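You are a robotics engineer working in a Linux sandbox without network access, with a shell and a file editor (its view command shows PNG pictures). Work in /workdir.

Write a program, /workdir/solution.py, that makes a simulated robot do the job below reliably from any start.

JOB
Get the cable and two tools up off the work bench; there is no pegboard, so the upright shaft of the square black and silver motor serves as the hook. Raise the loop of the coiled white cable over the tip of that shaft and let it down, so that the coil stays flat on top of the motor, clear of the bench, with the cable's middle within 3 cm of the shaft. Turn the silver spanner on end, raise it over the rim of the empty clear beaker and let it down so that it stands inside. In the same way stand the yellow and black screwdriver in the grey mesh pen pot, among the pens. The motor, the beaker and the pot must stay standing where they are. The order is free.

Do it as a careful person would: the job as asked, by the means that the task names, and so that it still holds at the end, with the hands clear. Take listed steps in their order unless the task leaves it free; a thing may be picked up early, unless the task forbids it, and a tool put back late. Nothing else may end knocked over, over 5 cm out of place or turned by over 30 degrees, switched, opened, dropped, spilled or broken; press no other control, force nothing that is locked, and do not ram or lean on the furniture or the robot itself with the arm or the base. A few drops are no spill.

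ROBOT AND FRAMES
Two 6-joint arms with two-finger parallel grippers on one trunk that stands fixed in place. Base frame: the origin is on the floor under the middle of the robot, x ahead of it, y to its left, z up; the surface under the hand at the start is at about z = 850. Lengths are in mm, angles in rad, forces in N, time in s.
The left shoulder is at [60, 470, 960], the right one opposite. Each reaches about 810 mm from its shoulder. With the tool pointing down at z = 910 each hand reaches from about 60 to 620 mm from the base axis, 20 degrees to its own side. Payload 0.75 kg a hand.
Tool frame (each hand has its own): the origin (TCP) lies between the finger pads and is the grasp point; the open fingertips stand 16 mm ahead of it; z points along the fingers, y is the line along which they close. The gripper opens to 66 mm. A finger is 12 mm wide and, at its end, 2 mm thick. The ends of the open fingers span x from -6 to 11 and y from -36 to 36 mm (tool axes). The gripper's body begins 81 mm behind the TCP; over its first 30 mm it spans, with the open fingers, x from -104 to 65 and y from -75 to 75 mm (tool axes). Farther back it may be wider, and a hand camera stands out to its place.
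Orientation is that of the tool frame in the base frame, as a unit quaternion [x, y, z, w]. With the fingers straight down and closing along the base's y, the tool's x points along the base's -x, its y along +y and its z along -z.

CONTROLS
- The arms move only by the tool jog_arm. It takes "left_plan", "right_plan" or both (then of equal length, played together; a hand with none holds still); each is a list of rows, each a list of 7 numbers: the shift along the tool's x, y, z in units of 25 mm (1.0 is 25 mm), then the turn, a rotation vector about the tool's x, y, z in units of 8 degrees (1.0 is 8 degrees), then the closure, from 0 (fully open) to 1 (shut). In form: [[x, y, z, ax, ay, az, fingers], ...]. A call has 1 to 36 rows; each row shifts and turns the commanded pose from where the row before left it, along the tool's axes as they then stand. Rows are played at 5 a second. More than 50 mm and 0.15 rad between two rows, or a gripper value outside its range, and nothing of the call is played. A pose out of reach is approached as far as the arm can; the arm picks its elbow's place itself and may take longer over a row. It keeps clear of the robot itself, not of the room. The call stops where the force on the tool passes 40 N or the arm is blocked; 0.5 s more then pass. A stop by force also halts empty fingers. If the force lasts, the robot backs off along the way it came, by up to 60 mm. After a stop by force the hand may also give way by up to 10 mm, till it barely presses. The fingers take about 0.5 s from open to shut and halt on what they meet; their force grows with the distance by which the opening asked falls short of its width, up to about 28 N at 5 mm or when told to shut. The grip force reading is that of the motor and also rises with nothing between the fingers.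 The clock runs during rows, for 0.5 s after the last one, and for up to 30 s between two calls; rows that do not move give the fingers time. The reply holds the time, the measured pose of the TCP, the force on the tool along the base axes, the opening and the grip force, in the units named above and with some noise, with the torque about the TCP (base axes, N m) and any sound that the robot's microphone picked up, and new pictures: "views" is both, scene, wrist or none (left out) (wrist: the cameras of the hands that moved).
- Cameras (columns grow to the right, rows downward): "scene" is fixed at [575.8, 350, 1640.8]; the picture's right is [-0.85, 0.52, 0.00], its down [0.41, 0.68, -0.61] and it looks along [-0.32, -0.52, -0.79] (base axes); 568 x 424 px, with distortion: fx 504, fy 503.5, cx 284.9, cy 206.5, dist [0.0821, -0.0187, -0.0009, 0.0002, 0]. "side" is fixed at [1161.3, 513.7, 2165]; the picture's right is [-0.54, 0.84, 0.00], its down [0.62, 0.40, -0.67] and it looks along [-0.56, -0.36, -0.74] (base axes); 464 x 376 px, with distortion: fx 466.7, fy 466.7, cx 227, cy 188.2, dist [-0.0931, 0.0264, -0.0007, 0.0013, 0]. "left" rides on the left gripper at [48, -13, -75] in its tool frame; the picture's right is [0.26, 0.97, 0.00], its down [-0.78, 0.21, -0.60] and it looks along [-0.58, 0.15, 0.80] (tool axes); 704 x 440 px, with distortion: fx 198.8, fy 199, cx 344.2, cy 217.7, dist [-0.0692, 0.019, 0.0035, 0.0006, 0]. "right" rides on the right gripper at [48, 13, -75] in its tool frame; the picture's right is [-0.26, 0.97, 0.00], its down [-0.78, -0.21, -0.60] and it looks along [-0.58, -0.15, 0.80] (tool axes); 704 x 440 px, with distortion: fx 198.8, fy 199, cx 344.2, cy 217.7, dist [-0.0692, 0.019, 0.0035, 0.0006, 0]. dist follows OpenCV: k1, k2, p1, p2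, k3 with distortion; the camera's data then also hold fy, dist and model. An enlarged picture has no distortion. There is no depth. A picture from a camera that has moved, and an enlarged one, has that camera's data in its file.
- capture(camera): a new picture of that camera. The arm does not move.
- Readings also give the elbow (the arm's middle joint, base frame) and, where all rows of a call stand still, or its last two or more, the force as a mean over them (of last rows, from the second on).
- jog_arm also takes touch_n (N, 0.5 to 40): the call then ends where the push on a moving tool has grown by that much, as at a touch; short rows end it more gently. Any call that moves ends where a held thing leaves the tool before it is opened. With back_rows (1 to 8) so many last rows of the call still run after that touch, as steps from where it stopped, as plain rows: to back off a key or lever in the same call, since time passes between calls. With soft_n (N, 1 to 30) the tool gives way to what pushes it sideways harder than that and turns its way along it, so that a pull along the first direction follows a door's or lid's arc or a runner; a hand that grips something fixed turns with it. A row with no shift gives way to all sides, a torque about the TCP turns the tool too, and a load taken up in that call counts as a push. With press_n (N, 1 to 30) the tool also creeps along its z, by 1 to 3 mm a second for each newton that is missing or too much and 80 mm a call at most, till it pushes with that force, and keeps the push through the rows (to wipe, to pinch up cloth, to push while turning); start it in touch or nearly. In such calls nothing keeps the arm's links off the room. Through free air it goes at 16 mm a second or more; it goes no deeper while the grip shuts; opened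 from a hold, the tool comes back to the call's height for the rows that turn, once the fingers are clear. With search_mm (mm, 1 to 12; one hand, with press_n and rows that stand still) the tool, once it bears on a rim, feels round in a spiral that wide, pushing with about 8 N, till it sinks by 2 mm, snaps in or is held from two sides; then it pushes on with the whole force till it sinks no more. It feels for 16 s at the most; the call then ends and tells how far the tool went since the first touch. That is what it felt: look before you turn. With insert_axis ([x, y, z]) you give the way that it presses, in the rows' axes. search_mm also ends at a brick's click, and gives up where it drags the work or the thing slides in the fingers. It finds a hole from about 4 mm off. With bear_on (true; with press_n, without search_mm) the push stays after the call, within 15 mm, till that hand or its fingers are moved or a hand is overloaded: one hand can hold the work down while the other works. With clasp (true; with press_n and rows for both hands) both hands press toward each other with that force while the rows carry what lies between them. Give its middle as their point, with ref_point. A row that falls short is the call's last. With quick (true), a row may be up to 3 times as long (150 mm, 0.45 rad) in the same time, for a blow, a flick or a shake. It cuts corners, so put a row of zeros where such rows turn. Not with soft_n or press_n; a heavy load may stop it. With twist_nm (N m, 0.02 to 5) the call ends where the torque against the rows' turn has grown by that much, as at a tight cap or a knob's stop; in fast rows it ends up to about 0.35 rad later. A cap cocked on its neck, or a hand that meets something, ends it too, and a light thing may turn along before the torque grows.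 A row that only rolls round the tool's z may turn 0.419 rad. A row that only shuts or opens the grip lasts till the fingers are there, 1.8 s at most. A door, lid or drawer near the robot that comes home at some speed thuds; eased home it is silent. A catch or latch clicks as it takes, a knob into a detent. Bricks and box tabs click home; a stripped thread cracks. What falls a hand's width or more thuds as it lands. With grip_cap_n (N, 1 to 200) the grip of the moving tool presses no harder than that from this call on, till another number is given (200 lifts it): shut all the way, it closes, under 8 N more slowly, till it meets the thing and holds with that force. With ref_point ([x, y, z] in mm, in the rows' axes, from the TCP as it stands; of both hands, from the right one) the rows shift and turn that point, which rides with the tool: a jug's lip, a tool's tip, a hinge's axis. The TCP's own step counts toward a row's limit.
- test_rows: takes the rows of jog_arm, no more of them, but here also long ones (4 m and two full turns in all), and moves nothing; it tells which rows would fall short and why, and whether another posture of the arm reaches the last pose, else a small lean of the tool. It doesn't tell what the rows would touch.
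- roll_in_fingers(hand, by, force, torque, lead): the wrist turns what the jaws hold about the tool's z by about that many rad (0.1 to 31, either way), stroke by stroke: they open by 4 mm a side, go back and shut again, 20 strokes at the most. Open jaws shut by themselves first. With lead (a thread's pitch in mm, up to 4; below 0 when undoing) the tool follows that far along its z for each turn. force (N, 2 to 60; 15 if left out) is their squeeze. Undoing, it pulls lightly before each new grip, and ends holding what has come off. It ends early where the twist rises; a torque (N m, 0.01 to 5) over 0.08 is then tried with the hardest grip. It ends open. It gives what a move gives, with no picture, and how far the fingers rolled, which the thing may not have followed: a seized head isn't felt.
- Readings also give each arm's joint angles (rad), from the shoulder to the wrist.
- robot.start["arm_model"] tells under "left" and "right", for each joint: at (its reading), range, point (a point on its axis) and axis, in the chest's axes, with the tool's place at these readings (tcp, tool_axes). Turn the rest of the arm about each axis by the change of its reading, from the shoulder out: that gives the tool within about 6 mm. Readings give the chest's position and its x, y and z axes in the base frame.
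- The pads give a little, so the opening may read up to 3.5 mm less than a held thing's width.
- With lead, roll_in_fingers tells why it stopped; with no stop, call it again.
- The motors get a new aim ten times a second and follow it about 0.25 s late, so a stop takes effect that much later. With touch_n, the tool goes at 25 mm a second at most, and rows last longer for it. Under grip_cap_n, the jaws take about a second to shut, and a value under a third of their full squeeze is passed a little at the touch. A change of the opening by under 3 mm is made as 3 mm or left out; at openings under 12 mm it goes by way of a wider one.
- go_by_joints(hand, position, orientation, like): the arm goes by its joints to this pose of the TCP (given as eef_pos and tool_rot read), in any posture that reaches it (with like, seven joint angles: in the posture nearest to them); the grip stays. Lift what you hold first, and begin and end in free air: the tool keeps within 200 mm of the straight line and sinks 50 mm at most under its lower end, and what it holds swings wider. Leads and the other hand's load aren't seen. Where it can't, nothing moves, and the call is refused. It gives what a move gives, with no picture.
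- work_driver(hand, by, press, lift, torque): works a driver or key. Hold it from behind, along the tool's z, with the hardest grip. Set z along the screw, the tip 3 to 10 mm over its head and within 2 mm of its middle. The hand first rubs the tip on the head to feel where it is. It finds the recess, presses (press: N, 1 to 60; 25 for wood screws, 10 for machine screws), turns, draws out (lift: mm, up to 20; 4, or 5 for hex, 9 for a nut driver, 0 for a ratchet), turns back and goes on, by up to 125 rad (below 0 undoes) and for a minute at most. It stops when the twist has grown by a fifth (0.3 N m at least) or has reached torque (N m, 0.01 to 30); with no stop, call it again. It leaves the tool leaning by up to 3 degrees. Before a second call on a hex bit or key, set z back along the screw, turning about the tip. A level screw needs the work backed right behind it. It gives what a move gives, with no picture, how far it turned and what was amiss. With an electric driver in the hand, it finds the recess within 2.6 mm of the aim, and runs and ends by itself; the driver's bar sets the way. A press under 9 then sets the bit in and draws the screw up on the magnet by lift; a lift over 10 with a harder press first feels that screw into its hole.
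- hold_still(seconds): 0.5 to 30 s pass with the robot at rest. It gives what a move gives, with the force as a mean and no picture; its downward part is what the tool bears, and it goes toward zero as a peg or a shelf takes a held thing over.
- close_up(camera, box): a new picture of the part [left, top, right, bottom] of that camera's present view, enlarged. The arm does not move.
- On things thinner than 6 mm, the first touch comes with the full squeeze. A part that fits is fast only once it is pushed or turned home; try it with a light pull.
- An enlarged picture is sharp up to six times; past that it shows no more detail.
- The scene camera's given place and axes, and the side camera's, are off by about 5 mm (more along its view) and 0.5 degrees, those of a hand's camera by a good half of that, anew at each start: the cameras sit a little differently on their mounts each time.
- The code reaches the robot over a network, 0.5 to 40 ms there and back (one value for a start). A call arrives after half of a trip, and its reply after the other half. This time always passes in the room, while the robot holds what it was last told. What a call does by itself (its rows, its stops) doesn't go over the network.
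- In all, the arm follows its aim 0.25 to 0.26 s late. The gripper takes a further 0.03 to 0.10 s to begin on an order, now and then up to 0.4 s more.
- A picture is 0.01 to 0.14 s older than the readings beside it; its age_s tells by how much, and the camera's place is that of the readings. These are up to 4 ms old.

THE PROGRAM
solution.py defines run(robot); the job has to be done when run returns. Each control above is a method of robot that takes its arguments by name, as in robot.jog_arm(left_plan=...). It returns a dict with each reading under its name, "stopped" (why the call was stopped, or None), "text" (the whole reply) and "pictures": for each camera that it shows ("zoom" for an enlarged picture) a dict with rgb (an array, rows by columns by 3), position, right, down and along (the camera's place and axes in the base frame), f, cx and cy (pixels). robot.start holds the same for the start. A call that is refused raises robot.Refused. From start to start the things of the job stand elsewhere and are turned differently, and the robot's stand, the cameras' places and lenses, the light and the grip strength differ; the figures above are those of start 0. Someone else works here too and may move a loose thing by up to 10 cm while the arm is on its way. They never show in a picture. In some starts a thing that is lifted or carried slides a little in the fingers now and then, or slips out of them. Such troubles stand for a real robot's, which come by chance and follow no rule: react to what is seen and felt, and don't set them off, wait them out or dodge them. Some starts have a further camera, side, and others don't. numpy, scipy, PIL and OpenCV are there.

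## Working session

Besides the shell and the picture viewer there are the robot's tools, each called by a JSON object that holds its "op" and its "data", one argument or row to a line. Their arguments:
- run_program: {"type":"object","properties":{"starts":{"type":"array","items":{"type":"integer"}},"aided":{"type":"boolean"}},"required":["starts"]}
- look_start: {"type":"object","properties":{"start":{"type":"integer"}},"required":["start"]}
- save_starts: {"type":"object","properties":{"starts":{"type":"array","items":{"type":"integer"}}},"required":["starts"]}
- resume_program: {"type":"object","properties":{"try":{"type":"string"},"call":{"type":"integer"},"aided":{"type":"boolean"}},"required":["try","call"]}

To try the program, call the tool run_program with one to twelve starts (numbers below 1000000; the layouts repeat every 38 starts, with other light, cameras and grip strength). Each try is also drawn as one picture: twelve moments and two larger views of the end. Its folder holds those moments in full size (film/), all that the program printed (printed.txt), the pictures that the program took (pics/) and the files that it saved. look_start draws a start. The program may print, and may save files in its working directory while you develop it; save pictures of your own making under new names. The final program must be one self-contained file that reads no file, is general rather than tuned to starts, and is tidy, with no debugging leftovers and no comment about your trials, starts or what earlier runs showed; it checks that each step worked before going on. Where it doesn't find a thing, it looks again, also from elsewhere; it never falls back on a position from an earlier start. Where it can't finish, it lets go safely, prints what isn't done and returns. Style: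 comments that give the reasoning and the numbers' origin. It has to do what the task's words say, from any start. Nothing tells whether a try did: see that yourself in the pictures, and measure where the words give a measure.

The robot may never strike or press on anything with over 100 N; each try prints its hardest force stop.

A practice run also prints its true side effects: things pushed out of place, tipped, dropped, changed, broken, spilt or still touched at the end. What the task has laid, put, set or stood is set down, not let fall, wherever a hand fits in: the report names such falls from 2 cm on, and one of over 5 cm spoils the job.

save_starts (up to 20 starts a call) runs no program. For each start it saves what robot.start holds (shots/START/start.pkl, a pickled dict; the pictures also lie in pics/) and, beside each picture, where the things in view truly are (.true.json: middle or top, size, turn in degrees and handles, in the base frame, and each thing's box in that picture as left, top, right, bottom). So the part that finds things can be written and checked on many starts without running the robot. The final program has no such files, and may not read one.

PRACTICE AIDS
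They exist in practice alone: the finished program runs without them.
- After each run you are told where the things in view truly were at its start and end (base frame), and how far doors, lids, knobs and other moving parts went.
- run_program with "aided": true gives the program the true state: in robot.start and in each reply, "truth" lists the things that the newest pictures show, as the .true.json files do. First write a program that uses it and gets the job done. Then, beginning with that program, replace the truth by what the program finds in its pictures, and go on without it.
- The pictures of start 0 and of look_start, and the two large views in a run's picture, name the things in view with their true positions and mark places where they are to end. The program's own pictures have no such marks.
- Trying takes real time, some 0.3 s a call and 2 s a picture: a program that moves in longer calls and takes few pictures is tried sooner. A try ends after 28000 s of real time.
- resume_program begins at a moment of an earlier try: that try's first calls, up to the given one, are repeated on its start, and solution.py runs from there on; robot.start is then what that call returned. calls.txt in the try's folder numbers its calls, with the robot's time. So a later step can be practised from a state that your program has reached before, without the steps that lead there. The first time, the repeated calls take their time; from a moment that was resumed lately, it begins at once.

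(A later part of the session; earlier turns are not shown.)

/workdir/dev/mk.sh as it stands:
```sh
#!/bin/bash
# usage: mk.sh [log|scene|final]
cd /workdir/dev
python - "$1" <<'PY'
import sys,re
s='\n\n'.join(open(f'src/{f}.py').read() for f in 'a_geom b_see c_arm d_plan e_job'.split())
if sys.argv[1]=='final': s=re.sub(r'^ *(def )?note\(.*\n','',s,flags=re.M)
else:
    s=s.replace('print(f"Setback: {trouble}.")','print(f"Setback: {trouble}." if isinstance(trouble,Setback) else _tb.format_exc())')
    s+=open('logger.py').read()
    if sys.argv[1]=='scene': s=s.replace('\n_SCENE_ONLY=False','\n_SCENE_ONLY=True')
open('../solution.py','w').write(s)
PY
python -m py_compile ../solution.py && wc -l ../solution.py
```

{"op": "run_program", "data": {
  "starts": [625,628,633,635,637,638,639,642,645,608],
  "aided": false
}}

```text
start 625: the program ran to its end; ended at 249 s after 138 calls; force stops 0; side effects: none; picture: runs/038_start625/film.png
truly, at the start (base frame, mm): coiled cable middle [327.0, 19.0, 857.0], turned -90.0 degrees; servo motor middle [489.0, -64.0, 897.0], turned -68.0 degrees; spanner middle [341.0, -223.0, 854.0], turned 103.0 degrees; beaker top [458.0, -329.0, 854.0], turned 42.0 degrees; cross screwdriver middle [430.0, 319.0, 865.0], turned -137.0 degrees; pen pot top [407.0, 146.0, 854.0], turned -147.0 degrees; ballpoint pen middle [382.0, 159.0, 924.0], turned -147.0 degrees; ballpoint pen middle [408.0, 118.0, 924.0], turned -148.0 degrees; ballpoint pen middle [431.0, 161.0, 924.0], turned -147.0 degrees; pen pot middle [407.0, 146.0, 899.0], turned -147.0 degrees; turntable switch middle [522.0, -180.0, 905.0], turned to -25.0 degrees (shut -25.0, open 25.0); lab beaker middle [457.0, -330.0, 897.0], turned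 42.0 degrees; speed dial middle [528.0, -330.0, 910.0], turned to -50.0 degrees (shut -50.0, open 50.0); reset button middle [630.0, -65.0, 899.0], slid to -0.0 (shut 0.0, open 4.0); roll timer switch middle [623.0, 5.0, 900.0], turned to -25.0 degrees (shut -25.0, open 25.0); wooden ball middle [587.0, 149.0, 879.0], turned -90.0 degrees
truly, at the end (base frame, mm): coiled cable middle [482.0, -73.0, 927.0], turned -108.0 degrees; servo motor middle [489.0, -64.0, 897.0], turned -67.0 degrees; spanner middle [472.0, -342.0, 929.0], turned 144.0 degrees; beaker top [458.0, -329.0, 854.0], turned 42.0 degrees; cross screwdriver middle [406.0, 158.0, 942.0], turned -64.0 degrees; pen pot top [413.0, 140.0, 854.0], turned -147.0 degrees; ballpoint pen middle [388.0, 152.0, 924.0], turned -147.0 degrees; ballpoint pen middle [436.0, 156.0, 924.0], turned -147.0 degrees; lab beaker middle [457.0, -330.0, 897.0], turned 42.0 degrees; ballpoint pen middle [413.0, 112.0, 924.0], turned -148.0 degrees; pen pot middle [413.0, 140.0, 899.0], turned -147.0 degrees; hex key middle [395.0, -450.0, 853.0], turned -90.0 degrees; speed dial middle [528.0, -330.0, 910.0], turned to -50.0 degrees (shut -50.0, open 50.0); turntable switch middle [522.0, -180.0, 905.0], turned to -25.0 degrees (shut -25.0, open 25.0); touch meter switch middle [533.0, -472.0, 910.0], turned to 25.0 degrees (shut -25.0, open 25.0); bench scale tare button middle [514.0, 445.0, 869.0], slid to -0.0 (shut 0.0, open 2.0)
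truly, parts that move: turntable switch turns from -25 (shut) to 25 (open) degrees: -25 at the start, -25 to -25 on the way, -25 at the end; speed dial turns from -50 (shut) to 50 (open) degrees: -50 at the start, -50 to -50 on the way, -50 at the end; reset button slides from 0 (shut) to 4 (open) mm: -0 at the start, -0 to -0 on the way, -0 at the end; roll timer switch turns from -25 (shut) to 25 (open) degrees: -25 at the start, -25 to -25 on the way, -25 at the end; turntable platter turns from 0 (shut) to 360 (open) degrees: 0 at the start, 0 to 0 on the way, 0 at the end; touch meter switch turns from -25 (shut) to 25 (open) degrees: 25 at the start, 25 to 25 on the way, 25 at the end; grey bench drawer slides from 0 (shut) to 330 (open) mm: 0 at the start, 0 to 0 on the way, 0 at the end; zero button slides from 0 (shut) to 4 (open) mm: -0 at the start, -0 to -0 on the way, -0 at the end
The cable is in its place at the motor.
The spanner is in its place at the beaker.
The screwdriver is in its place at the pot.

start 628: the program ran to its end; ended at 578 s after 292 calls; force stops 0; side effects: none; picture: runs/038_start628/film.png
truly, at the start (base frame, mm): coiled cable middle [248.0, -17.0, 857.0], turned -90.0 degrees; servo motor middle [448.0, -68.0, 897.0], turned -83.0 degrees; spanner middle [287.0, -201.0, 854.0], turned 102.0 degrees; cross screwdriver middle [326.0, 207.0, 865.0], turned 20.0 degrees; pen pot top [387.0, 45.0, 854.0], turned -69.0 degrees; ballpoint pen middle [369.0, 23.0, 924.0], turned -69.0 degrees; ballpoint pen middle [377.0, 71.0, 924.0], turned -69.0 degrees; lab beaker middle [424.0, -193.0, 897.0], turned -81.0 degrees; ballpoint pen middle [415.0, 40.0, 924.0], turned -70.0 degrees; pen pot middle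 [387.0, 45.0, 899.0], turned -69.0 degrees; turntable switch middle [522.0, -180.0, 905.0], turned to -25.0 degrees (shut -25.0, open 25.0); speed dial middle [528.0, -330.0, 910.0], turned to -50.0 degrees (shut -50.0, open 50.0); wooden ball middle [499.0, 149.0, 879.0], turned -90.0 degrees; hex key middle [307.0, -450.0, 853.0], turned -90.0 degrees; blue ball middle [499.0, 225.0, 882.0], turned -90.0 degrees; reset button middle [630.0, -65.0, 899.0], slid to -0.0 (shut 0.0, open 4.0)
truly, at the end (base frame, mm): coiled cable middle [455.0, -69.0, 927.0], turned -16.0 degrees; servo motor middle [448.0, -68.0, 897.0], turned -83.0 degrees; spanner middle [423.0, -174.0, 929.0], turned 88.0 degrees; beaker top [424.0, -195.0, 854.0], turned -81.0 degrees; cross screwdriver middle [374.0, 37.0, 944.0], turned 33.0 degrees; pen pot top [387.0, 45.0, 854.0], turned -69.0 degrees; hex key middle [307.0, -450.0, 853.0], turned -90.0 degrees; touch meter switch middle [533.0, -472.0, 910.0], turned to 25.0 degrees (shut -25.0, open 25.0); zero button middle [529.0, -565.0, 909.0], slid to -0.0 (shut 0.0, open 4.0); speed dial middle [528.0, -330.0, 910.0], turned to -50.0 degrees (shut -50.0, open 50.0); ballpoint pen middle [389.0, 73.0, 923.0], turned -68.0 degrees; ballpoint pen middle [404.0, 62.0, 921.0], turned -70.0 degrees; lab beaker middle [424.0, -193.0, 897.0], turned -81.0 degrees; ballpoint pen middle [396.0, 44.0, 914.0], turned -103.0 degrees; red ball middle [499.0, 301.0, 884.0], turned -90.0 degrees; pen pot middle [387.0, 45.0, 899.0], turned -69.0 degrees
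truly, parts that move: turntable switch turns from -25 (shut) to 25 (open) degrees: -25 at the start, -25 to -25 on the way, -25 at the end; speed dial turns from -50 (shut) to 50 (open) degrees: -50 at the start, -50 to -50 on the way, -50 at the end; reset button slides from 0 (shut) to 4 (open) mm: -0 at the start, -0 to -0 on the way, -0 at the end; turntable platter turns from 0 (shut) to 360 (open) degrees: 0 at the start, 0 to 0 on the way, 0 at the end; roll timer switch turns from -25 (shut) to 25 (open) degrees: -25 at the start, -25 to -25 on the way, -25 at the end; zero button slides from 0 (shut) to 4 (open) mm: -0 at the start, -0 to -0 on the way, -0 at the end; grey bench drawer slides from 0 (shut) to 330 (open) mm: 0 at the start, 0 to 0 on the way, 0 at the end; touch meter cup slides from -1 (shut) to 6 (open) mm: 0 at the start, 0 to 0 on the way, 0 at the end
Setback: the hand cannot bring the cable to its place as it holds it.
Setback: the cable could not be brought into place.
Setback: the hand cannot bring the cable to its place as it holds it.
The cable is in its place at the motor.
The spanner is in its place at the beaker.
The screwdriver is in its place at the pot.

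start 633: the program ran to its end; ended at 266 s after 143 calls; force stops 0; side effects: none; picture: runs/038_start633/film.png
truly, at the start (base frame, mm): coiled cable middle [266.0, -166.0, 857.0], turned -90.0 degrees; servo motor middle [367.0, -128.0, 897.0], turned 107.0 degrees; spanner middle [290.0, -353.0, 854.0], turned -152.0 degrees; beaker top [358.0, -223.0, 854.0], turned 102.0 degrees; cross screwdriver middle [345.0, 195.0, 865.0], turned -82.0 degrees; pen pot top [514.0, -52.0, 854.0], turned -92.0 degrees; lab beaker middle [358.0, -225.0, 897.0], turned 102.0 degrees; speed dial middle [528.0, -330.0, 910.0], turned to -50.0 degrees (shut -50.0, open 50.0); turntable switch middle [522.0, -180.0, 905.0], turned to -25.0 degrees (shut -25.0, open 25.0); ballpoint pen middle [489.0, -65.0, 924.0], turned -91.0 degrees; touch meter switch middle [533.0, -472.0, 910.0], turned to 25.0 degrees (shut -25.0, open 25.0); ballpoint pen middle [515.0, -24.0, 924.0], turned -92.0 degrees; pen pot middle [514.0, -52.0, 899.0], turned -92.0 degrees; ballpoint pen middle [538.0, -67.0, 924.0], turned -92.0 degrees; turntable platter middle [675.0, -268.0, 906.0], turned to 0.0 degrees (shut 0.0, open 360.0); wooden ball middle [552.0, 75.0, 879.0], turned -90.0 degrees
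truly, at the end (base frame, mm): coiled cable middle [381.0, -128.0, 927.0], turned 2.0 degrees; servo motor middle [367.0, -128.0, 897.0], turned 107.0 degrees; spanner middle [370.0, -236.0, 929.0], turned 140.0 degrees; cross screwdriver middle [501.0, -40.0, 943.0], turned -6.0 degrees; pen pot top [515.0, -53.0, 854.0], turned -92.0 degrees; lab beaker middle [358.0, -225.0, 897.0], turned 102.0 degrees; hex key middle [360.0, -524.0, 853.0], turned -90.0 degrees; speed dial middle [528.0, -330.0, 910.0], turned to -50.0 degrees (shut -50.0, open 50.0); turntable switch middle [522.0, -180.0, 905.0], turned to -25.0 degrees (shut -25.0, open 25.0); ballpoint pen middle [490.0, -66.0, 924.0], turned -92.0 degrees; touch meter switch middle [533.0, -472.0, 910.0], turned to 25.0 degrees (shut -25.0, open 25.0); red ball middle [552.0, 227.0, 884.0], turned -90.0 degrees
truly, parts that move: speed dial turns from -50 (shut) to 50 (open) degrees: -50 at the start, -50 to -50 on the way, -50 at the end; turntable switch turns from -25 (shut) to 25 (open) degrees: -25 at the start, -25 to -25 on the way, -25 at the end; touch meter switch turns from -25 (shut) to 25 (open) degrees: 25 at the start, 25 to 25 on the way, 25 at the end; turntable platter turns from 0 (shut) to 360 (open) degrees: 0 at the start, 0 to 0 on the way, 0 at the end; reset button slides from 0 (shut) to 4 (open) mm: -0 at the start, -0 to -0 on the way, -0 at the end; roll timer switch turns from -25 (shut) to 25 (open) degrees: -25 at the start, -25 to -25 on the way, -25 at the end; zero button slides from 0 (shut) to 4 (open) mm: -0 at the start, -0 to -0 on the way, -0 at the end; bench scale tare button slides from 0 (shut) to 2 (open) mm: -0 at the start, -0 to -0 on the way, -0 at the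 end
The cable is in its place at the motor.
The spanner is in its place at the beaker.
The screwdriver is in its place at the pot.

start 635: the program ran to its end; ended at 284 s after 157 calls; force stops 0; side effects: none; picture: runs/038_start635/film.png
truly, at the start (base frame, mm): coiled cable middle [316.0, 29.0, 857.0], turned -90.0 degrees; servo motor middle [558.0, -24.0, 897.0], turned -9.0 degrees; spanner middle [424.0, -209.0, 854.0], turned 96.0 degrees; beaker top [499.0, -316.0, 854.0], turned -85.0 degrees; cross screwdriver middle [395.0, 150.0, 865.0], turned -98.0 degrees; pen pot top [510.0, 170.0, 854.0], turned -37.0 degrees; ballpoint pen middle [487.0, 187.0, 924.0], turned -37.0 degrees; ballpoint pen middle [507.0, 142.0, 924.0], turned -36.0 degrees; pen pot middle [510.0, 170.0, 899.0], turned -37.0 degrees; ballpoint pen middle [536.0, 181.0, 924.0], turned -37.0 degrees; lab beaker middle [499.0, -314.0, 897.0], turned -85.0 degrees; turntable switch middle [572.0, -180.0, 905.0], turned to -25.0 degrees (shut -25.0, open 25.0); wooden ball middle [631.0, 149.0, 879.0], turned -90.0 degrees; blue ball middle [631.0, 225.0, 882.0], turned -90.0 degrees; speed dial middle [578.0, -330.0, 910.0], turned to -50.0 degrees (shut -50.0, open 50.0); red ball middle [631.0, 301.0, 884.0], turned -90.0 degrees
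truly, at the end (base frame, mm): coiled cable middle [560.0, -33.0, 927.0], turned -75.0 degrees; servo motor middle [558.0, -24.0, 897.0], turned -9.0 degrees; spanner middle [516.0, -323.0, 930.0], turned -23.0 degrees; cross screwdriver middle [521.0, 181.0, 944.0], turned -132.0 degrees; pen pot top [510.0, 170.0, 854.0], turned -37.0 degrees; ballpoint pen middle [488.0, 187.0, 924.0], turned -37.0 degrees; lab beaker middle [499.0, -314.0, 897.0], turned -85.0 degrees; hex key middle [439.0, -450.0, 853.0], turned -90.0 degrees; ballpoint pen middle [505.0, 143.0, 924.0], turned -36.0 degrees; ballpoint pen middle [526.0, 153.0, 921.0], turned -34.0 degrees; pen pot middle [510.0, 170.0, 899.0], turned -37.0 degrees; speed dial middle [578.0, -330.0, 910.0], turned to -50.0 degrees (shut -50.0, open 50.0)
truly, parts that move: turntable switch turns from -25 (shut) to 25 (open) degrees: -25 at the start, -25 to -25 on the way, -25 at the end; speed dial turns from -50 (shut) to 50 (open) degrees: -50 at the start, -50 to -50 on the way, -50 at the end; reset button slides from 0 (shut) to 4 (open) mm: -0 at the start, -0 to -0 on the way, -0 at the end; grey bench drawer slides from 0 (shut) to 330 (open) mm: 0 at the start, 0 to 0 on the way, 0 at the end; roll timer switch turns from -25 (shut) to 25 (open) degrees: -25 at the start, -25 to -25 on the way, -25 at the end; turntable platter turns from 0 (shut) to 360 (open) degrees: 0 at the start, 0 to 0 on the way, 0 at the end; touch meter switch turns from -25 (shut) to 25 (open) degrees: 25 at the start, 25 to 25 on the way, 25 at the end; zero button slides from 0 (shut) to 4 (open) mm: -0 at the start, -0 to -0 on the way, -0 at the end
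The cable is in its place at the motor.
The spanner is in its place at the beaker.
The screwdriver is in its place at the pot.

start 637: the program ran to its end; ended at 264 s after 145 calls; force stops 0; side effects: none; picture: runs/038_start637/film.png
truly, at the start (base frame, mm): coiled cable middle [339.0, 128.0, 857.0], turned -90.0 degrees; servo motor middle [530.0, -89.0, 897.0], turned -131.0 degrees; spanner middle [298.0, -114.0, 854.0], turned 98.0 degrees; beaker top [453.0, -321.0, 854.0], turned -60.0 degrees; cross screwdriver middle [338.0, 332.0, 865.0], turned 7.0 degrees; pen pot top [440.0, 216.0, 854.0], turned -92.0 degrees; ballpoint pen middle [415.0, 203.0, 924.0], turned -92.0 degrees; ballpoint pen middle [441.0, 244.0, 924.0], turned -92.0 degrees; ballpoint pen middle [463.0, 201.0, 924.0], turned -93.0 degrees; turntable switch middle [522.0, -230.0, 905.0], turned to -25.0 degrees (shut -25.0, open 25.0); pen pot middle [440.0, 216.0, 899.0], turned -92.0 degrees; lab beaker middle [452.0, -319.0, 897.0], turned -60.0 degrees; reset button middle [630.0, -115.0, 899.0], slid to -0.0 (shut 0.0, open 4.0); roll timer switch middle [623.0, -45.0, 900.0], turned to -25.0 degrees (shut -25.0, open 25.0); blue ball middle [552.0, 220.0, 882.0], turned -90.0 degrees; wooden ball middle [552.0, 144.0, 879.0], turned -90.0 degrees
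truly, at the end (base frame, mm): coiled cable middle [528.0, -94.0, 927.0], turned -104.0 degrees; servo motor middle [530.0, -89.0, 897.0], turned -131.0 degrees; spanner middle [470.0, -329.0, 929.0], turned 158.0 degrees; beaker top [454.0, -321.0, 854.0], turned -60.0 degrees; cross screwdriver middle [431.0, 231.0, 945.0], turned 4.0 degrees; pen pot top [446.0, 216.0, 854.0], turned -94.0 degrees; ballpoint pen middle [421.0, 203.0, 924.0], turned -94.0 degrees; ballpoint pen middle [448.0, 244.0, 924.0], turned -94.0 degrees; lab beaker middle [453.0, -320.0, 897.0], turned -60.0 degrees; hex key middle [360.0, -455.0, 853.0], turned -90.0 degrees; ballpoint pen middle [469.0, 200.0, 924.0], turned -94.0 degrees; pen pot middle [446.0, 216.0, 899.0], turned -94.0 degrees; jar lid middle [290.0, 630.0, 949.0], turned -90.0 degrees; turntable switch middle [522.0, -230.0, 905.0], turned to -25.0 degrees (shut -25.0, open 25.0); speed dial middle [528.0, -380.0, 910.0], turned to -50.0 degrees (shut -50.0, open 50.0); bead jar middle [290.0, 630.0, 901.0], turned -90.0 degrees
truly, parts that move: turntable switch turns from -25 (shut) to 25 (open) degrees: -25 at the start, -25 to -25 on the way, -25 at the end; reset button slides from 0 (shut) to 4 (open) mm: -0 at the start, -0 to -0 on the way, -0 at the end; roll timer switch turns from -25 (shut) to 25 (open) degrees: -25 at the start, -25 to -25 on the way, -25 at the end; speed dial turns from -50 (shut) to 50 (open) degrees: -50 at the start, -50 to -50 on the way, -50 at the end; grey bench drawer slides from 0 (shut) to 330 (open) mm: 0 at the start, 0 to 0 on the way, 0 at the end; bench scale tare button slides from 0 (shut) to 2 (open) mm: -0 at the start, -0 to -0 on the way, -0 at the end; turntable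 platter turns from 0 (shut) to 360 (open) degrees: 0 at the start, 0 to 0 on the way, 0 at the end; touch meter switch turns from -25 (shut) to 25 (open) degrees: 25 at the start, 25 to 25 on the way, 25 at the end
The cable is in its place at the motor.
The spanner is in its place at the beaker.
The screwdriver is in its place at the pot.

start 638: the program ran to its end; ended at 239 s after 133 calls; force stops 0; side effects: none; picture: runs/038_start638/film.png
truly, at the start (base frame, mm): coiled cable middle [470.0, -169.0, 857.0], turned -90.0 degrees; servo motor middle [558.0, -197.0, 897.0], turned -39.0 degrees; spanner middle [350.0, -302.0, 854.0], turned -176.0 degrees; beaker top [407.0, -428.0, 854.0], turned 153.0 degrees; cross screwdriver middle [384.0, 111.0, 865.0], turned -10.0 degrees; pen pot top [423.0, -24.0, 854.0], turned -70.0 degrees; ballpoint pen middle [414.0, 2.0, 924.0], turned -70.0 degrees; ballpoint pen middle [405.0, -46.0, 924.0], turned -70.0 degrees; lab beaker middle [409.0, -429.0, 897.0], turned 153.0 degrees; ballpoint pen middle [450.0, -30.0, 924.0], turned -71.0 degrees; pen pot middle [423.0, -24.0, 899.0], turned -70.0 degrees; turntable switch middle [522.0, -280.0, 905.0], turned to -25.0 degrees (shut -25.0, open 25.0); speed dial middle [528.0, -430.0, 910.0], turned to -50.0 degrees (shut -50.0, open 50.0); blue ball middle [552.0, 51.0, 882.0], turned -90.0 degrees; wooden ball middle [552.0, -25.0, 879.0], turned -90.0 degrees; red ball middle [552.0, 127.0, 884.0], turned -90.0 degrees
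truly, at the end (base frame, mm): coiled cable middle [554.0, -203.0, 927.0], turned -117.0 degrees; servo motor middle [558.0, -197.0, 897.0], turned -39.0 degrees; spanner middle [422.0, -439.0, 928.0], turned 138.0 degrees; beaker top [406.0, -427.0, 854.0], turned 153.0 degrees; cross screwdriver middle [407.0, -22.0, 944.0], turned 24.0 degrees; pen pot top [423.0, -24.0, 854.0], turned -70.0 degrees; lab beaker middle [408.0, -428.0, 897.0], turned 153.0 degrees; ballpoint pen middle [406.0, -46.0, 924.0], turned -70.0 degrees; turntable switch middle [522.0, -280.0, 905.0], turned to -25.0 degrees (shut -25.0, open 25.0); speed dial middle [528.0, -430.0, 910.0], turned to -50.0 degrees (shut -50.0, open 50.0); ballpoint pen middle [414.0, 3.0, 924.0], turned -70.0 degrees; ballpoint pen middle [450.0, -30.0, 924.0], turned -71.0 degrees; pen pot middle [423.0, -24.0, 899.0], turned -70.0 degrees
truly, parts that move: turntable switch turns from -25 (shut) to 25 (open) degrees: -25 at the start, -25 to -25 on the way, -25 at the end; speed dial turns from -50 (shut) to 50 (open) degrees: -50 at the start, -50 to -50 on the way, -50 at the end; touch meter switch turns from -25 (shut) to 25 (open) degrees: 25 at the start, 25 to 25 on the way, 25 at the end; turntable platter turns from 0 (shut) to 360 (open) degrees: 0 at the start, 0 to 0 on the way, 0 at the end; reset button slides from 0 (shut) to 4 (open) mm: -0 at the start, -0 to -0 on the way, -0 at the end; roll timer switch turns from -25 (shut) to 25 (open) degrees: -25 at the start, -25 to -25 on the way, -25 at the end; zero button slides from 0 (shut) to 4 (open) mm: -0 at the start, -0 to -0 on the way, -0 at the end; touch meter cup slides from -1 (shut) to 6 (open) mm: 0 at the start, 0 to 0 on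 the way, 0 at the end
The cable is in its place at the motor.
The spanner is in its place at the beaker.
The screwdriver is in its place at the pot.

start 639: the program ran to its end; ended at 609 s after 357 calls; force stops 0; side effects: none; picture: runs/038_start639/film.png
truly, at the start (base frame, mm): coiled cable middle [468.0, -77.0, 857.0], turned -90.0 degrees; servo motor middle [571.0, -23.0, 897.0], turned 131.0 degrees; spanner middle [376.0, -242.0, 854.0], turned 69.0 degrees; beaker top [504.0, -290.0, 854.0], turned 34.0 degrees; cross screwdriver middle [364.0, 247.0, 865.0], turned 136.0 degrees; pen pot top [370.0, 99.0, 854.0], turned 70.0 degrees; ballpoint pen middle [352.0, 121.0, 924.0], turned 69.0 degrees; ballpoint pen middle [360.0, 72.0, 924.0], turned 70.0 degrees; ballpoint pen middle [398.0, 104.0, 924.0], turned 70.0 degrees; pen pot middle [370.0, 99.0, 899.0], turned 70.0 degrees; lab beaker middle [502.0, -291.0, 897.0], turned 34.0 degrees; turntable switch middle [572.0, -230.0, 905.0], turned to -25.0 degrees (shut -25.0, open 25.0); speed dial middle [578.0, -380.0, 910.0], turned to -50.0 degrees (shut -50.0, open 50.0); wooden ball middle [565.0, 99.0, 879.0], turned -90.0 degrees; blue ball middle [565.0, 175.0, 882.0], turned -90.0 degrees; hex key middle [373.0, -500.0, 853.0], turned -90.0 degrees
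truly, at the end (base frame, mm): coiled cable middle [590.0, -22.0, 927.0], turned -11.0 degrees; servo motor middle [579.0, -17.0, 897.0], turned 125.0 degrees; spanner middle [514.0, -306.0, 929.0], turned 126.0 degrees; beaker top [504.0, -290.0, 854.0], turned 34.0 degrees; cross screwdriver middle [384.0, 105.0, 944.0], turned -148.0 degrees; pen pot top [370.0, 99.0, 854.0], turned 70.0 degrees; ballpoint pen middle [352.0, 121.0, 924.0], turned 69.0 degrees; ballpoint pen middle [358.0, 74.0, 924.0], turned 70.0 degrees; ballpoint pen middle [371.0, 79.0, 920.0], turned 76.0 degrees; pen pot middle [370.0, 99.0, 899.0], turned 70.0 degrees; hex key middle [373.0, -500.0, 853.0], turned -90.0 degrees; lab beaker middle [502.0, -291.0, 897.0], turned 34.0 degrees; jar lid middle [340.0, 630.0, 949.0], turned -90.0 degrees; bead jar middle [340.0, 630.0, 901.0], turned -90.0 degrees; red ball middle [565.0, 251.0, 884.0], turned -90.0 degrees; turntable switch middle [572.0, -230.0, 905.0], turned to -25.0 degrees (shut -25.0, open 25.0)
truly, parts that move: turntable switch turns from -25 (shut) to 25 (open) degrees: -25 at the start, -25 to -25 on the way, -25 at the end; speed dial turns from -50 (shut) to 50 (open) degrees: -50 at the start, -50 to -50 on the way, -50 at the end; reset button slides from 0 (shut) to 4 (open) mm: -0 at the start, -0 to -0 on the way, -0 at the end; roll timer switch turns from -25 (shut) to 25 (open) degrees: -25 at the start, -25 to -25 on the way, -25 at the end; turntable platter turns from 0 (shut) to 360 (open) degrees: 0 at the start, 0 to 0 on the way, 0 at the end; touch meter switch turns from -25 (shut) to 25 (open) degrees: 25 at the start, 25 to 25 on the way, 25 at the end; zero button slides from 0 (shut) to 4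 (open) mm: -0 at the start, -0 to -0 on the way, -0 at the end; bench scale tare button slides from 0 (shut) to 2 (open) mm: -0 at the start, -0 to -0 on the way, -0 at the end
Setback: the hand cannot bring the cable to its place as it holds it.
Setback: the hand cannot bring the cable to its place as it holds it.
Setback: the hand cannot bring the cable to its place as it holds it.
Setback: the hand cannot bring the cable to its place as it holds it.
Setback: the hand cannot bring the cable to its place as it holds it.
Setback: the hand cannot bring the cable to its place as it holds it.
The cable is in its place at the motor.
The spanner is in its place at the beaker.
The screwdriver is in its place at the pot.

start 642: the program ran to its end; ended at 290 s after 156 calls; force stops 0; side effects: none; picture: runs/038_start642/film.png
truly, at the start (base frame, mm): coiled cable middle [271.0, -85.0, 857.0], turned -90.0 degrees; servo motor middle [384.0, -88.0, 897.0], turned -176.0 degrees; spanner middle [344.0, -265.0, 854.0], turned -114.0 degrees; beaker top [386.0, -448.0, 854.0], turned 115.0 degrees; cross screwdriver middle [275.0, 178.0, 865.0], turned -78.0 degrees; pen pot top [483.0, -65.0, 854.0], turned 104.0 degrees; ballpoint pen middle [456.0, -57.0, 924.0], turned 103.0 degrees; lab beaker middle [387.0, -450.0, 897.0], turned 115.0 degrees; ballpoint pen middle [503.0, -45.0, 924.0], turned 104.0 degrees; ballpoint pen middle [490.0, -92.0, 924.0], turned 104.0 degrees; wooden ball middle [482.0, 49.0, 879.0], turned -90.0 degrees; pen pot middle [483.0, -65.0, 899.0], turned 104.0 degrees; turntable switch middle [522.0, -280.0, 905.0], turned to -25.0 degrees (shut -25.0, open 25.0); blue ball middle [482.0, 125.0, 882.0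], turned -90.0 degrees; speed dial middle [528.0, -430.0, 910.0], turned to -50.0 degrees (shut -50.0, open 50.0); red ball middle [482.0, 201.0, 884.0], turned -90.0 degrees
truly, at the end (base frame, mm): coiled cable middle [388.0, -76.0, 927.0], turned 107.0 degrees; servo motor middle [384.0, -88.0, 897.0], turned -176.0 degrees; spanner middle [395.0, -466.0, 928.0], turned 123.0 degrees; beaker top [386.0, -448.0, 854.0], turned 116.0 degrees; cross screwdriver middle [467.0, -50.0, 939.0], turned -45.0 degrees; pen pot top [482.0, -65.0, 854.0], turned 104.0 degrees; jar lid middle [290.0, 580.0, 949.0], turned -90.0 degrees; lab beaker middle [387.0, -450.0, 897.0], turned 116.0 degrees; bead jar middle [290.0, 580.0, 901.0], turned -90.0 degrees; red ball middle [482.0, 201.0, 884.0], turned -90.0 degrees; hex key middle [290.0, -550.0, 853.0], turned -90.0 degrees; turntable switch middle [522.0, -280.0, 905.0], turned to -25.0 degrees (shut -25.0, open 25.0); bench scale tare button middle [514.0, 345.0, 869.0], slid to -0.0 (shut 0.0, open 2.0); blue ball middle [482.0, 125.0, 882.0], turned -90.0 degrees; ballpoint pen middle [463.0, -64.0, 921.0], turned 71.0 degrees; ballpoint pen middle [489.0, -92.0, 924.0], turned 104.0 degrees
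truly, parts that move: turntable switch turns from -25 (shut) to 25 (open) degrees: -25 at the start, -25 to -25 on the way, -25 at the end; speed dial turns from -50 (shut) to 50 (open) degrees: -50 at the start, -50 to -50 on the way, -50 at the end; touch meter switch turns from -25 (shut) to 25 (open) degrees: 25 at the start, 25 to 25 on the way, 25 at the end; bench scale tare button slides from 0 (shut) to 2 (open) mm: -0 at the start, -0 to -0 on the way, -0 at the end; grey bench drawer slides from 0 (shut) to 330 (open) mm: 0 at the start, 0 to 0 on the way, 0 at the end; roll timer switch turns from -25 (shut) to 25 (open) degrees: -25 at the start, -25 to -25 on the way, -25 at the end; reset button slides from 0 (shut) to 4 (open) mm: -0 at the start, -0 to -0 on the way, -0 at the end; zero button slides from 0 (shut) to 4 (open) mm: -0 at the start, -0 to -0 on the way, -0 at the end
Setback: the cable is no longer under the hand.
The cable is in its place at the motor.
The spanner is in its place at the beaker.
The screwdriver is in its place at the pot.

start 645: the program ran to its end; ended at 286 s after 166 calls; force stops 0; side effects: none; picture: runs/038_start645/film.png
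truly, at the start (base frame, mm): coiled cable middle [275.0, 3.0, 857.0], turned -90.0 degrees; servo motor middle [355.0, -61.0, 897.0], turned -9.0 degrees; spanner middle [311.0, -213.0, 854.0], turned 170.0 degrees; beaker top [417.0, -374.0, 854.0], turned 1.0 degrees; cross screwdriver middle [311.0, 209.0, 865.0], turned 159.0 degrees; pen pot top [452.0, 67.0, 854.0], turned 142.0 degrees; ballpoint pen middle [426.0, 57.0, 924.0], turned 141.0 degrees; ballpoint pen middle [456.0, 95.0, 924.0], turned 142.0 degrees; ballpoint pen middle [474.0, 49.0, 924.0], turned 142.0 degrees; pen pot middle [452.0, 67.0, 899.0], turned 142.0 degrees; lab beaker middle [415.0, -374.0, 897.0], turned 1.0 degrees; turntable switch middle [522.0, -230.0, 905.0], turned to -25.0 degrees (shut -25.0, open 25.0); wooden ball middle [586.0, 99.0, 879.0], turned -90.0 degrees; blue ball middle [586.0, 175.0, 882.0], turned -90.0 degrees; speed dial middle [528.0, -380.0, 910.0], turned to -50.0 degrees (shut -50.0, open 50.0); red ball middle [586.0, 251.0, 884.0], turned -90.0 degrees
truly, at the end (base frame, mm): coiled cable middle [351.0, -66.0, 927.0], turned -104.0 degrees; servo motor middle [355.0, -61.0, 897.0], turned -9.0 degrees; spanner middle [424.0, -391.0, 929.0], turned 122.0 degrees; beaker top [417.0, -374.0, 854.0], turned 1.0 degrees; cross screwdriver middle [438.0, 53.0, 940.0], turned 50.0 degrees; pen pot top [453.0, 68.0, 854.0], turned 141.0 degrees; lab beaker middle [415.0, -374.0, 897.0], turned 1.0 degrees; hex key middle [394.0, -500.0, 853.0], turned -90.0 degrees; touch meter switch middle [533.0, -522.0, 910.0], turned to 25.0 degrees (shut -25.0, open 25.0); speed dial middle [528.0, -380.0, 910.0], turned to -50.0 degrees (shut -50.0, open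 50.0); zero button middle [529.0, -615.0, 909.0], slid to -0.0 (shut 0.0, open 4.0); jar lid middle [290.0, 630.0, 949.0], turned -90.0 degrees; ballpoint pen middle [458.0, 95.0, 924.0], turned 141.0 degrees; ballpoint pen middle [427.0, 59.0, 924.0], turned 140.0 degrees; bead jar middle [290.0, 630.0, 901.0], turned -90.0 degrees; turntable switch middle [522.0, -230.0, 905.0], turned to -25.0 degrees (shut -25.0, open 25.0)
truly, parts that move: turntable switch turns from -25 (shut) to 25 (open) degrees: -25 at the start, -25 to -25 on the way, -25 at the end; speed dial turns from -50 (shut) to 50 (open) degrees: -50 at the start, -50 to -50 on the way, -50 at the end; reset button slides from 0 (shut) to 4 (open) mm: -0 at the start, -0 to -0 on the way, -0 at the end; touch meter switch turns from -25 (shut) to 25 (open) degrees: 25 at the start, 25 to 25 on the way, 25 at the end; zero button slides from 0 (shut) to 4 (open) mm: -0 at the start, -0 to -0 on the way, -0 at the end; roll timer switch turns from -25 (shut) to 25 (open) degrees: -25 at the start, -25 to -25 on the way, -25 at the end; grey bench drawer slides from 0 (shut) to 330 (open) mm: 0 at the start, 0 to 0 on the way, 0 at the end; turntable platter turns from 0 (shut) to 360 (open) degrees: 0 at the start, 0 to 0 on the way, 0 at the end
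Setback: the left arm was stopped in row 8 (left hand): the held thing left the tool; the commanded pose is now the measured one.
The cable is in its place at the motor.
The spanner is in its place at the beaker.
The screwdriver is in its place at the pot.

start 608: the program ran to its end; ended at 249 s after 135 calls; force stops 0; side effects: none; picture: runs/038_start608/film.png
truly, at the start (base frame, mm): coiled cable middle [397.0, -96.0, 857.0], turned -90.0 degrees; servo motor middle [537.0, -62.0, 897.0], turned 23.0 degrees; spanner middle [282.0, -282.0, 854.0], turned -150.0 degrees; cross screwdriver middle [297.0, 136.0, 865.0], turned 136.0 degrees; pen pot top [440.0, 101.0, 854.0], turned -90.0 degrees; ballpoint pen middle [416.0, 87.0, 924.0], turned -90.0 degrees; ballpoint pen middle [440.0, 129.0, 924.0], turned -90.0 degrees; turntable switch middle [522.0, -230.0, 905.0], turned to -25.0 degrees (shut -25.0, open 25.0); ballpoint pen middle [464.0, 87.0, 924.0], turned -90.0 degrees; pen pot middle [440.0, 101.0, 899.0], turned -90.0 degrees; lab beaker middle [520.0, -164.0, 897.0], turned 48.0 degrees; speed dial middle [528.0, -380.0, 910.0], turned to -50.0 degrees (shut -50.0, open 50.0); reset button middle [630.0, -115.0, 899.0], slid to -0.0 (shut 0.0, open 4.0); wooden ball middle [552.0, 130.0, 879.0], turned -90.0 degrees; hex key middle [360.0, -469.0, 853.0], turned -90.0 degrees; roll timer switch middle [623.0, -45.0, 900.0], turned to -25.0 degrees (shut -25.0, open 25.0)
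truly, at the end (base frame, mm): coiled cable middle [523.0, -51.0, 927.0], turned 172.0 degrees; servo motor middle [537.0, -62.0, 897.0], turned 23.0 degrees; spanner middle [538.0, -171.0, 929.0], turned 158.0 degrees; beaker top [521.0, -163.0, 854.0], turned 48.0 degrees; cross screwdriver middle [428.0, 83.0, 940.0], turned 54.0 degrees; pen pot top [440.0, 101.0, 854.0], turned -90.0 degrees; hex key middle [360.0, -469.0, 853.0], turned -90.0 degrees; ballpoint pen middle [440.0, 129.0, 924.0], turned -90.0 degrees; ballpoint pen middle [415.0, 90.0, 924.0], turned -87.0 degrees; jar lid middle [290.0, 630.0, 949.0], turned -90.0 degrees; pen pot middle [440.0, 101.0, 899.0], turned -90.0 degrees; ballpoint pen middle [464.0, 87.0, 924.0], turned -91.0 degrees; turntable switch middle [522.0, -230.0, 905.0], turned to -25.0 degrees (shut -25.0, open 25.0); speed dial middle [528.0, -380.0, 910.0], turned to -50.0 degrees (shut -50.0, open 50.0); bead jar middle [290.0, 630.0, 901.0], turned -90.0 degrees; lab beaker middle [520.0, -164.0, 897.0], turned 48.0 degrees
truly, parts that move: turntable switch turns from -25 (shut) to 25 (open) degrees: -25 at the start, -25 to -25 on the way, -25 at the end; speed dial turns from -50 (shut) to 50 (open) degrees: -50 at the start, -50 to -50 on the way, -50 at the end; reset button slides from 0 (shut) to 4 (open) mm: -0 at the start, -0 to -0 on the way, -0 at the end; roll timer switch turns from -25 (shut) to 25 (open) degrees: -25 at the start, -25 to -25 on the way, -25 at the end; turntable platter turns from 0 (shut) to 360 (open) degrees: 0 at the start, 0 to 0 on the way, 0 at the end; bench scale tare button slides from 0 (shut) to 2 (open) mm: -0 at the start, -0 to -0 on the way, -0 at the end; touch meter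 switch turns from -25 (shut) to 25 (open) degrees: 25 at the start, 25 to 25 on the way, 25 at the end; grey bench drawer slides from 0 (shut) to 330 (open) mm: 0 at the start, 0 to 0 on the way, 0 at the end
The cable is in its place at the motor.
The spanner is in its place at the beaker.
The screwdriver is in its place at the pot.
```

View /workdir/runs/038_start639/film.png

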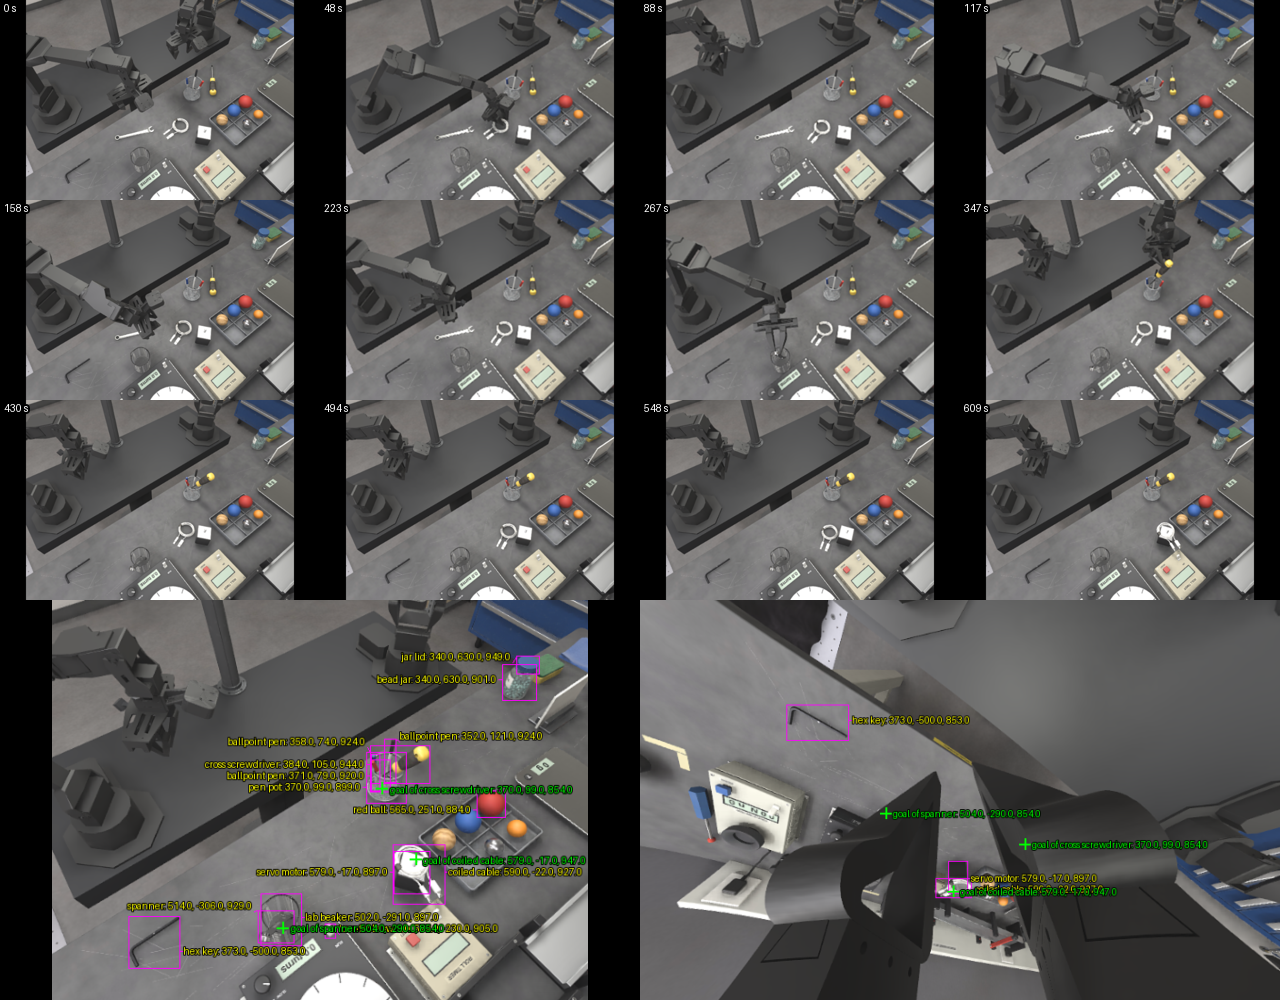

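```bash
cd /workdir/dev; cp ../solution.py final_v1.py; ./mk.sh log; cat logger.py
```

```text
1782 ../solution.py


import pickle as _pickle, time as _time, traceback as _tb
_SCENE_ONLY=False
_LOG=[]
_Patch=Patch
class Patch(_Patch):
    def __init__(s,view,centre,radius,earlier=None):
        _Patch.__init__(s,view,centre,radius,earlier); s.src=(view,centre.copy(),radius,earlier)
def _view(v):
    if v is None: return None
    if not hasattr(v,'packed'): v.packed=dict(vars(v),rgb=cv2.imencode('.png',v.rgb)[1],clear=cv2.imencode('.png',v.clear)[1])
    return v.packed
def _plain(w):
    if isinstance(w,Patch): return dict(view=_view(w.src[0]),centre=w.src[1],radius=w.src[2],earlier=_view(w.src[3]),place=w.place.copy())
    if isinstance(w,Pose): return dict(p=w.p.copy(),R=w.R.copy())
    if isinstance(w,(list,tuple)): return [_plain(x) for x in w]
    return w
def note(*words): _LOG.append(dict(name='note',words=_plain(words)))
class _Logged:
    def __init__(s,robot):
        s.r=robot; s.n=0; s.start=dict(robot.start); s.Refused=robot.Refused
        s.keep('start',{},robot.start)
        if _SCENE_ONLY: s.start['pictures']={k:v for k,v in s.start['pictures'].items() if k!='side'}
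        s.start.pop('truth',None)
    def keep(s,name,kw,R):
        d={k:v for k,v in R.items() if k not in('pictures',)}
        d['pictures']={c:{k:(v if k!='rgb' else cv2.imencode('.png',v)[1]) for k,v in p.items()} for c,p in R['pictures'].items()}
        _LOG.append(dict(n=s.n,name=name,kw=kw,R=d,wall=_time.time()))
    def __getattr__(s,name):
        def f(**kw):
            R=getattr(s.r,name)(**kw); s.n+=1; s.keep(name,kw,R); return R
        return f
_print=print
def print(*a): note('print',*a); _print(*a)
def run(robot):
    try: Job(_Logged(robot)).do()
    except Exception: print(_tb.format_exc())
    finally: _pickle.dump(_LOG,open('log.pkl','wb'))
```

{"op": "run_program", "data": {
  "starts": [639,628],
  "aided": true
}}

```text
start 639: the program ran to its end; ended at 297 s after 168 calls; force stops 0; side effects: none; picture: runs/039_start639/film.png
truly, at the start (base frame, mm): coiled cable middle [468.0, -77.0, 857.0], turned -90.0 degrees; servo motor middle [571.0, -23.0, 897.0], turned 131.0 degrees; spanner middle [376.0, -242.0, 854.0], turned 69.0 degrees; beaker top [504.0, -290.0, 854.0], turned 34.0 degrees; cross screwdriver middle [364.0, 247.0, 865.0], turned 136.0 degrees; pen pot top [370.0, 99.0, 854.0], turned 70.0 degrees; ballpoint pen middle [352.0, 121.0, 924.0], turned 69.0 degrees; ballpoint pen middle [360.0, 72.0, 924.0], turned 70.0 degrees; ballpoint pen middle [398.0, 104.0, 924.0], turned 70.0 degrees; pen pot middle [370.0, 99.0, 899.0], turned 70.0 degrees; lab beaker middle [502.0, -291.0, 897.0], turned 34.0 degrees; turntable switch middle [572.0, -230.0, 905.0], turned to -25.0 degrees (shut -25.0, open 25.0); speed dial middle [578.0, -380.0, 910.0], turned to -50.0 degrees (shut -50.0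, open 50.0); wooden ball middle [565.0, 99.0, 879.0], turned -90.0 degrees; blue ball middle [565.0, 175.0, 882.0], turned -90.0 degrees; hex key middle [373.0, -500.0, 853.0], turned -90.0 degrees
truly, at the end (base frame, mm): coiled cable middle [571.0, -34.0, 927.0], turned -84.0 degrees; servo motor middle [571.0, -23.0, 897.0], turned 131.0 degrees; spanner middle [515.0, -305.0, 929.0], turned 137.0 degrees; beaker top [504.0, -290.0, 854.0], turned 34.0 degrees; cross screwdriver middle [383.0, 106.0, 944.0], turned -148.0 degrees; pen pot top [370.0, 99.0, 854.0], turned 70.0 degrees; ballpoint pen middle [351.0, 119.0, 924.0], turned 69.0 degrees; ballpoint pen middle [359.0, 73.0, 924.0], turned 70.0 degrees; ballpoint pen middle [387.0, 83.0, 921.0], turned 58.0 degrees; pen pot middle [370.0, 99.0, 899.0], turned 70.0 degrees; hex key middle [373.0, -500.0, 853.0], turned -90.0 degrees; lab beaker middle [502.0, -291.0, 897.0], turned 34.0 degrees; jar lid middle [340.0, 630.0, 949.0], turned -90.0 degrees; bead jar middle [340.0, 630.0, 901.0], turned -90.0 degrees; turntable switch middle [572.0, -230.0, 905.0], turned to -25.0 degrees (shut -25.0, open 25.0); speed dial middle [578.0, -380.0, 910.0], turned to -50.0 degrees (shut -50.0, open 50.0)
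truly, parts that move: turntable switch turns from -25 (shut) to 25 (open) degrees: -25 at the start, -25 to -25 on the way, -25 at the end; speed dial turns from -50 (shut) to 50 (open) degrees: -50 at the start, -50 to -50 on the way, -50 at the end; reset button slides from 0 (shut) to 4 (open) mm: -0 at the start, -0 to -0 on the way, -0 at the end; roll timer switch turns from -25 (shut) to 25 (open) degrees: -25 at the start, -25 to -25 on the way, -25 at the end; turntable platter turns from 0 (shut) to 360 (open) degrees: 0 at the start, 0 to 0 on the way, 0 at the end; touch meter switch turns from -25 (shut) to 25 (open) degrees: 25 at the start, 25 to 25 on the way, 25 at the end; zero button slides from 0 (shut) to 4 (open) mm: -0 at the start, -0 to -0 on the way, -0 at the end; bench scale tare button slides from 0 (shut) to 2 (open) mm: -0 at the start, -0 to -0 on the way, -0 at the end
Setback: the hand cannot bring the cable to its place as it holds it.
The cable is in its place at the motor.
The spanner is in its place at the beaker.
The screwdriver is in its place at the pot.

start 628: the program ran to its end; ended at 326 s after 192 calls; force stops 0; side effects: none; picture: runs/039_start628/film.png
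truly, at the start (base frame, mm): coiled cable middle [248.0, -17.0, 857.0], turned -90.0 degrees; servo motor middle [448.0, -68.0, 897.0], turned -83.0 degrees; spanner middle [287.0, -201.0, 854.0], turned 102.0 degrees; cross screwdriver middle [326.0, 207.0, 865.0], turned 20.0 degrees; pen pot top [387.0, 45.0, 854.0], turned -69.0 degrees; ballpoint pen middle [369.0, 23.0, 924.0], turned -69.0 degrees; ballpoint pen middle [377.0, 71.0, 924.0], turned -69.0 degrees; lab beaker middle [424.0, -193.0, 897.0], turned -81.0 degrees; ballpoint pen middle [415.0, 40.0, 924.0], turned -70.0 degrees; pen pot middle [387.0, 45.0, 899.0], turned -69.0 degrees; turntable switch middle [522.0, -180.0, 905.0], turned to -25.0 degrees (shut -25.0, open 25.0); speed dial middle [528.0, -330.0, 910.0], turned to -50.0 degrees (shut -50.0, open 50.0); wooden ball middle [499.0, 149.0, 879.0], turned -90.0 degrees; hex key middle [307.0, -450.0, 853.0], turned -90.0 degrees; blue ball middle [499.0, 225.0, 882.0], turned -90.0 degrees; reset button middle [630.0, -65.0, 899.0], slid to -0.0 (shut 0.0, open 4.0)
truly, at the end (base frame, mm): coiled cable middle [441.0, -70.0, 927.0], turned -164.0 degrees; servo motor middle [447.0, -69.0, 897.0], turned -83.0 degrees; spanner middle [419.0, -176.0, 929.0], turned 102.0 degrees; beaker top [424.0, -195.0, 854.0], turned -81.0 degrees; cross screwdriver middle [372.0, 41.0, 944.0], turned 38.0 degrees; pen pot top [387.0, 45.0, 854.0], turned -69.0 degrees; hex key middle [307.0, -450.0, 853.0], turned -90.0 degrees; touch meter switch middle [533.0, -472.0, 910.0], turned to 25.0 degrees (shut -25.0, open 25.0); zero button middle [529.0, -565.0, 909.0], slid to -0.0 (shut 0.0, open 4.0); speed dial middle [528.0, -330.0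, 910.0], turned to -50.0 degrees (shut -50.0, open 50.0); ballpoint pen middle [399.0, 67.0, 921.0], turned -68.0 degrees; lab beaker middle [424.0, -193.0, 897.0], turned -81.0 degrees; ballpoint pen middle [373.0, 25.0, 922.0], turned -58.0 degrees; red ball middle [499.0, 301.0, 884.0], turned -90.0 degrees; ballpoint pen middle [415.0, 40.0, 924.0], turned -70.0 degrees; pen pot middle [387.0, 45.0, 899.0], turned -69.0 degrees
truly, parts that move: turntable switch turns from -25 (shut) to 25 (open) degrees: -25 at the start, -25 to -25 on the way, -25 at the end; speed dial turns from -50 (shut) to 50 (open) degrees: -50 at the start, -50 to -50 on the way, -50 at the end; reset button slides from 0 (shut) to 4 (open) mm: -0 at the start, -0 to -0 on the way, -0 at the end; turntable platter turns from 0 (shut) to 360 (open) degrees: 0 at the start, 0 to 0 on the way, 0 at the end; roll timer switch turns from -25 (shut) to 25 (open) degrees: -25 at the start, -25 to -25 on the way, -25 at the end; zero button slides from 0 (shut) to 4 (open) mm: -0 at the start, -0 to -0 on the way, -0 at the end; grey bench drawer slides from 0 (shut) to 330 (open) mm: 0 at the start, 0 to 0 on the way, 0 at the end; touch meter switch turns from -25 (shut) to 25 (open) degrees: 25 at the start, 25 to 25 on the way, 25 at the end
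Setback: the hand cannot bring the spanner to its place as it holds it.
The cable is in its place at the motor.
The spanner is in its place at the beaker.
The screwdriver is in its place at the pot.
```

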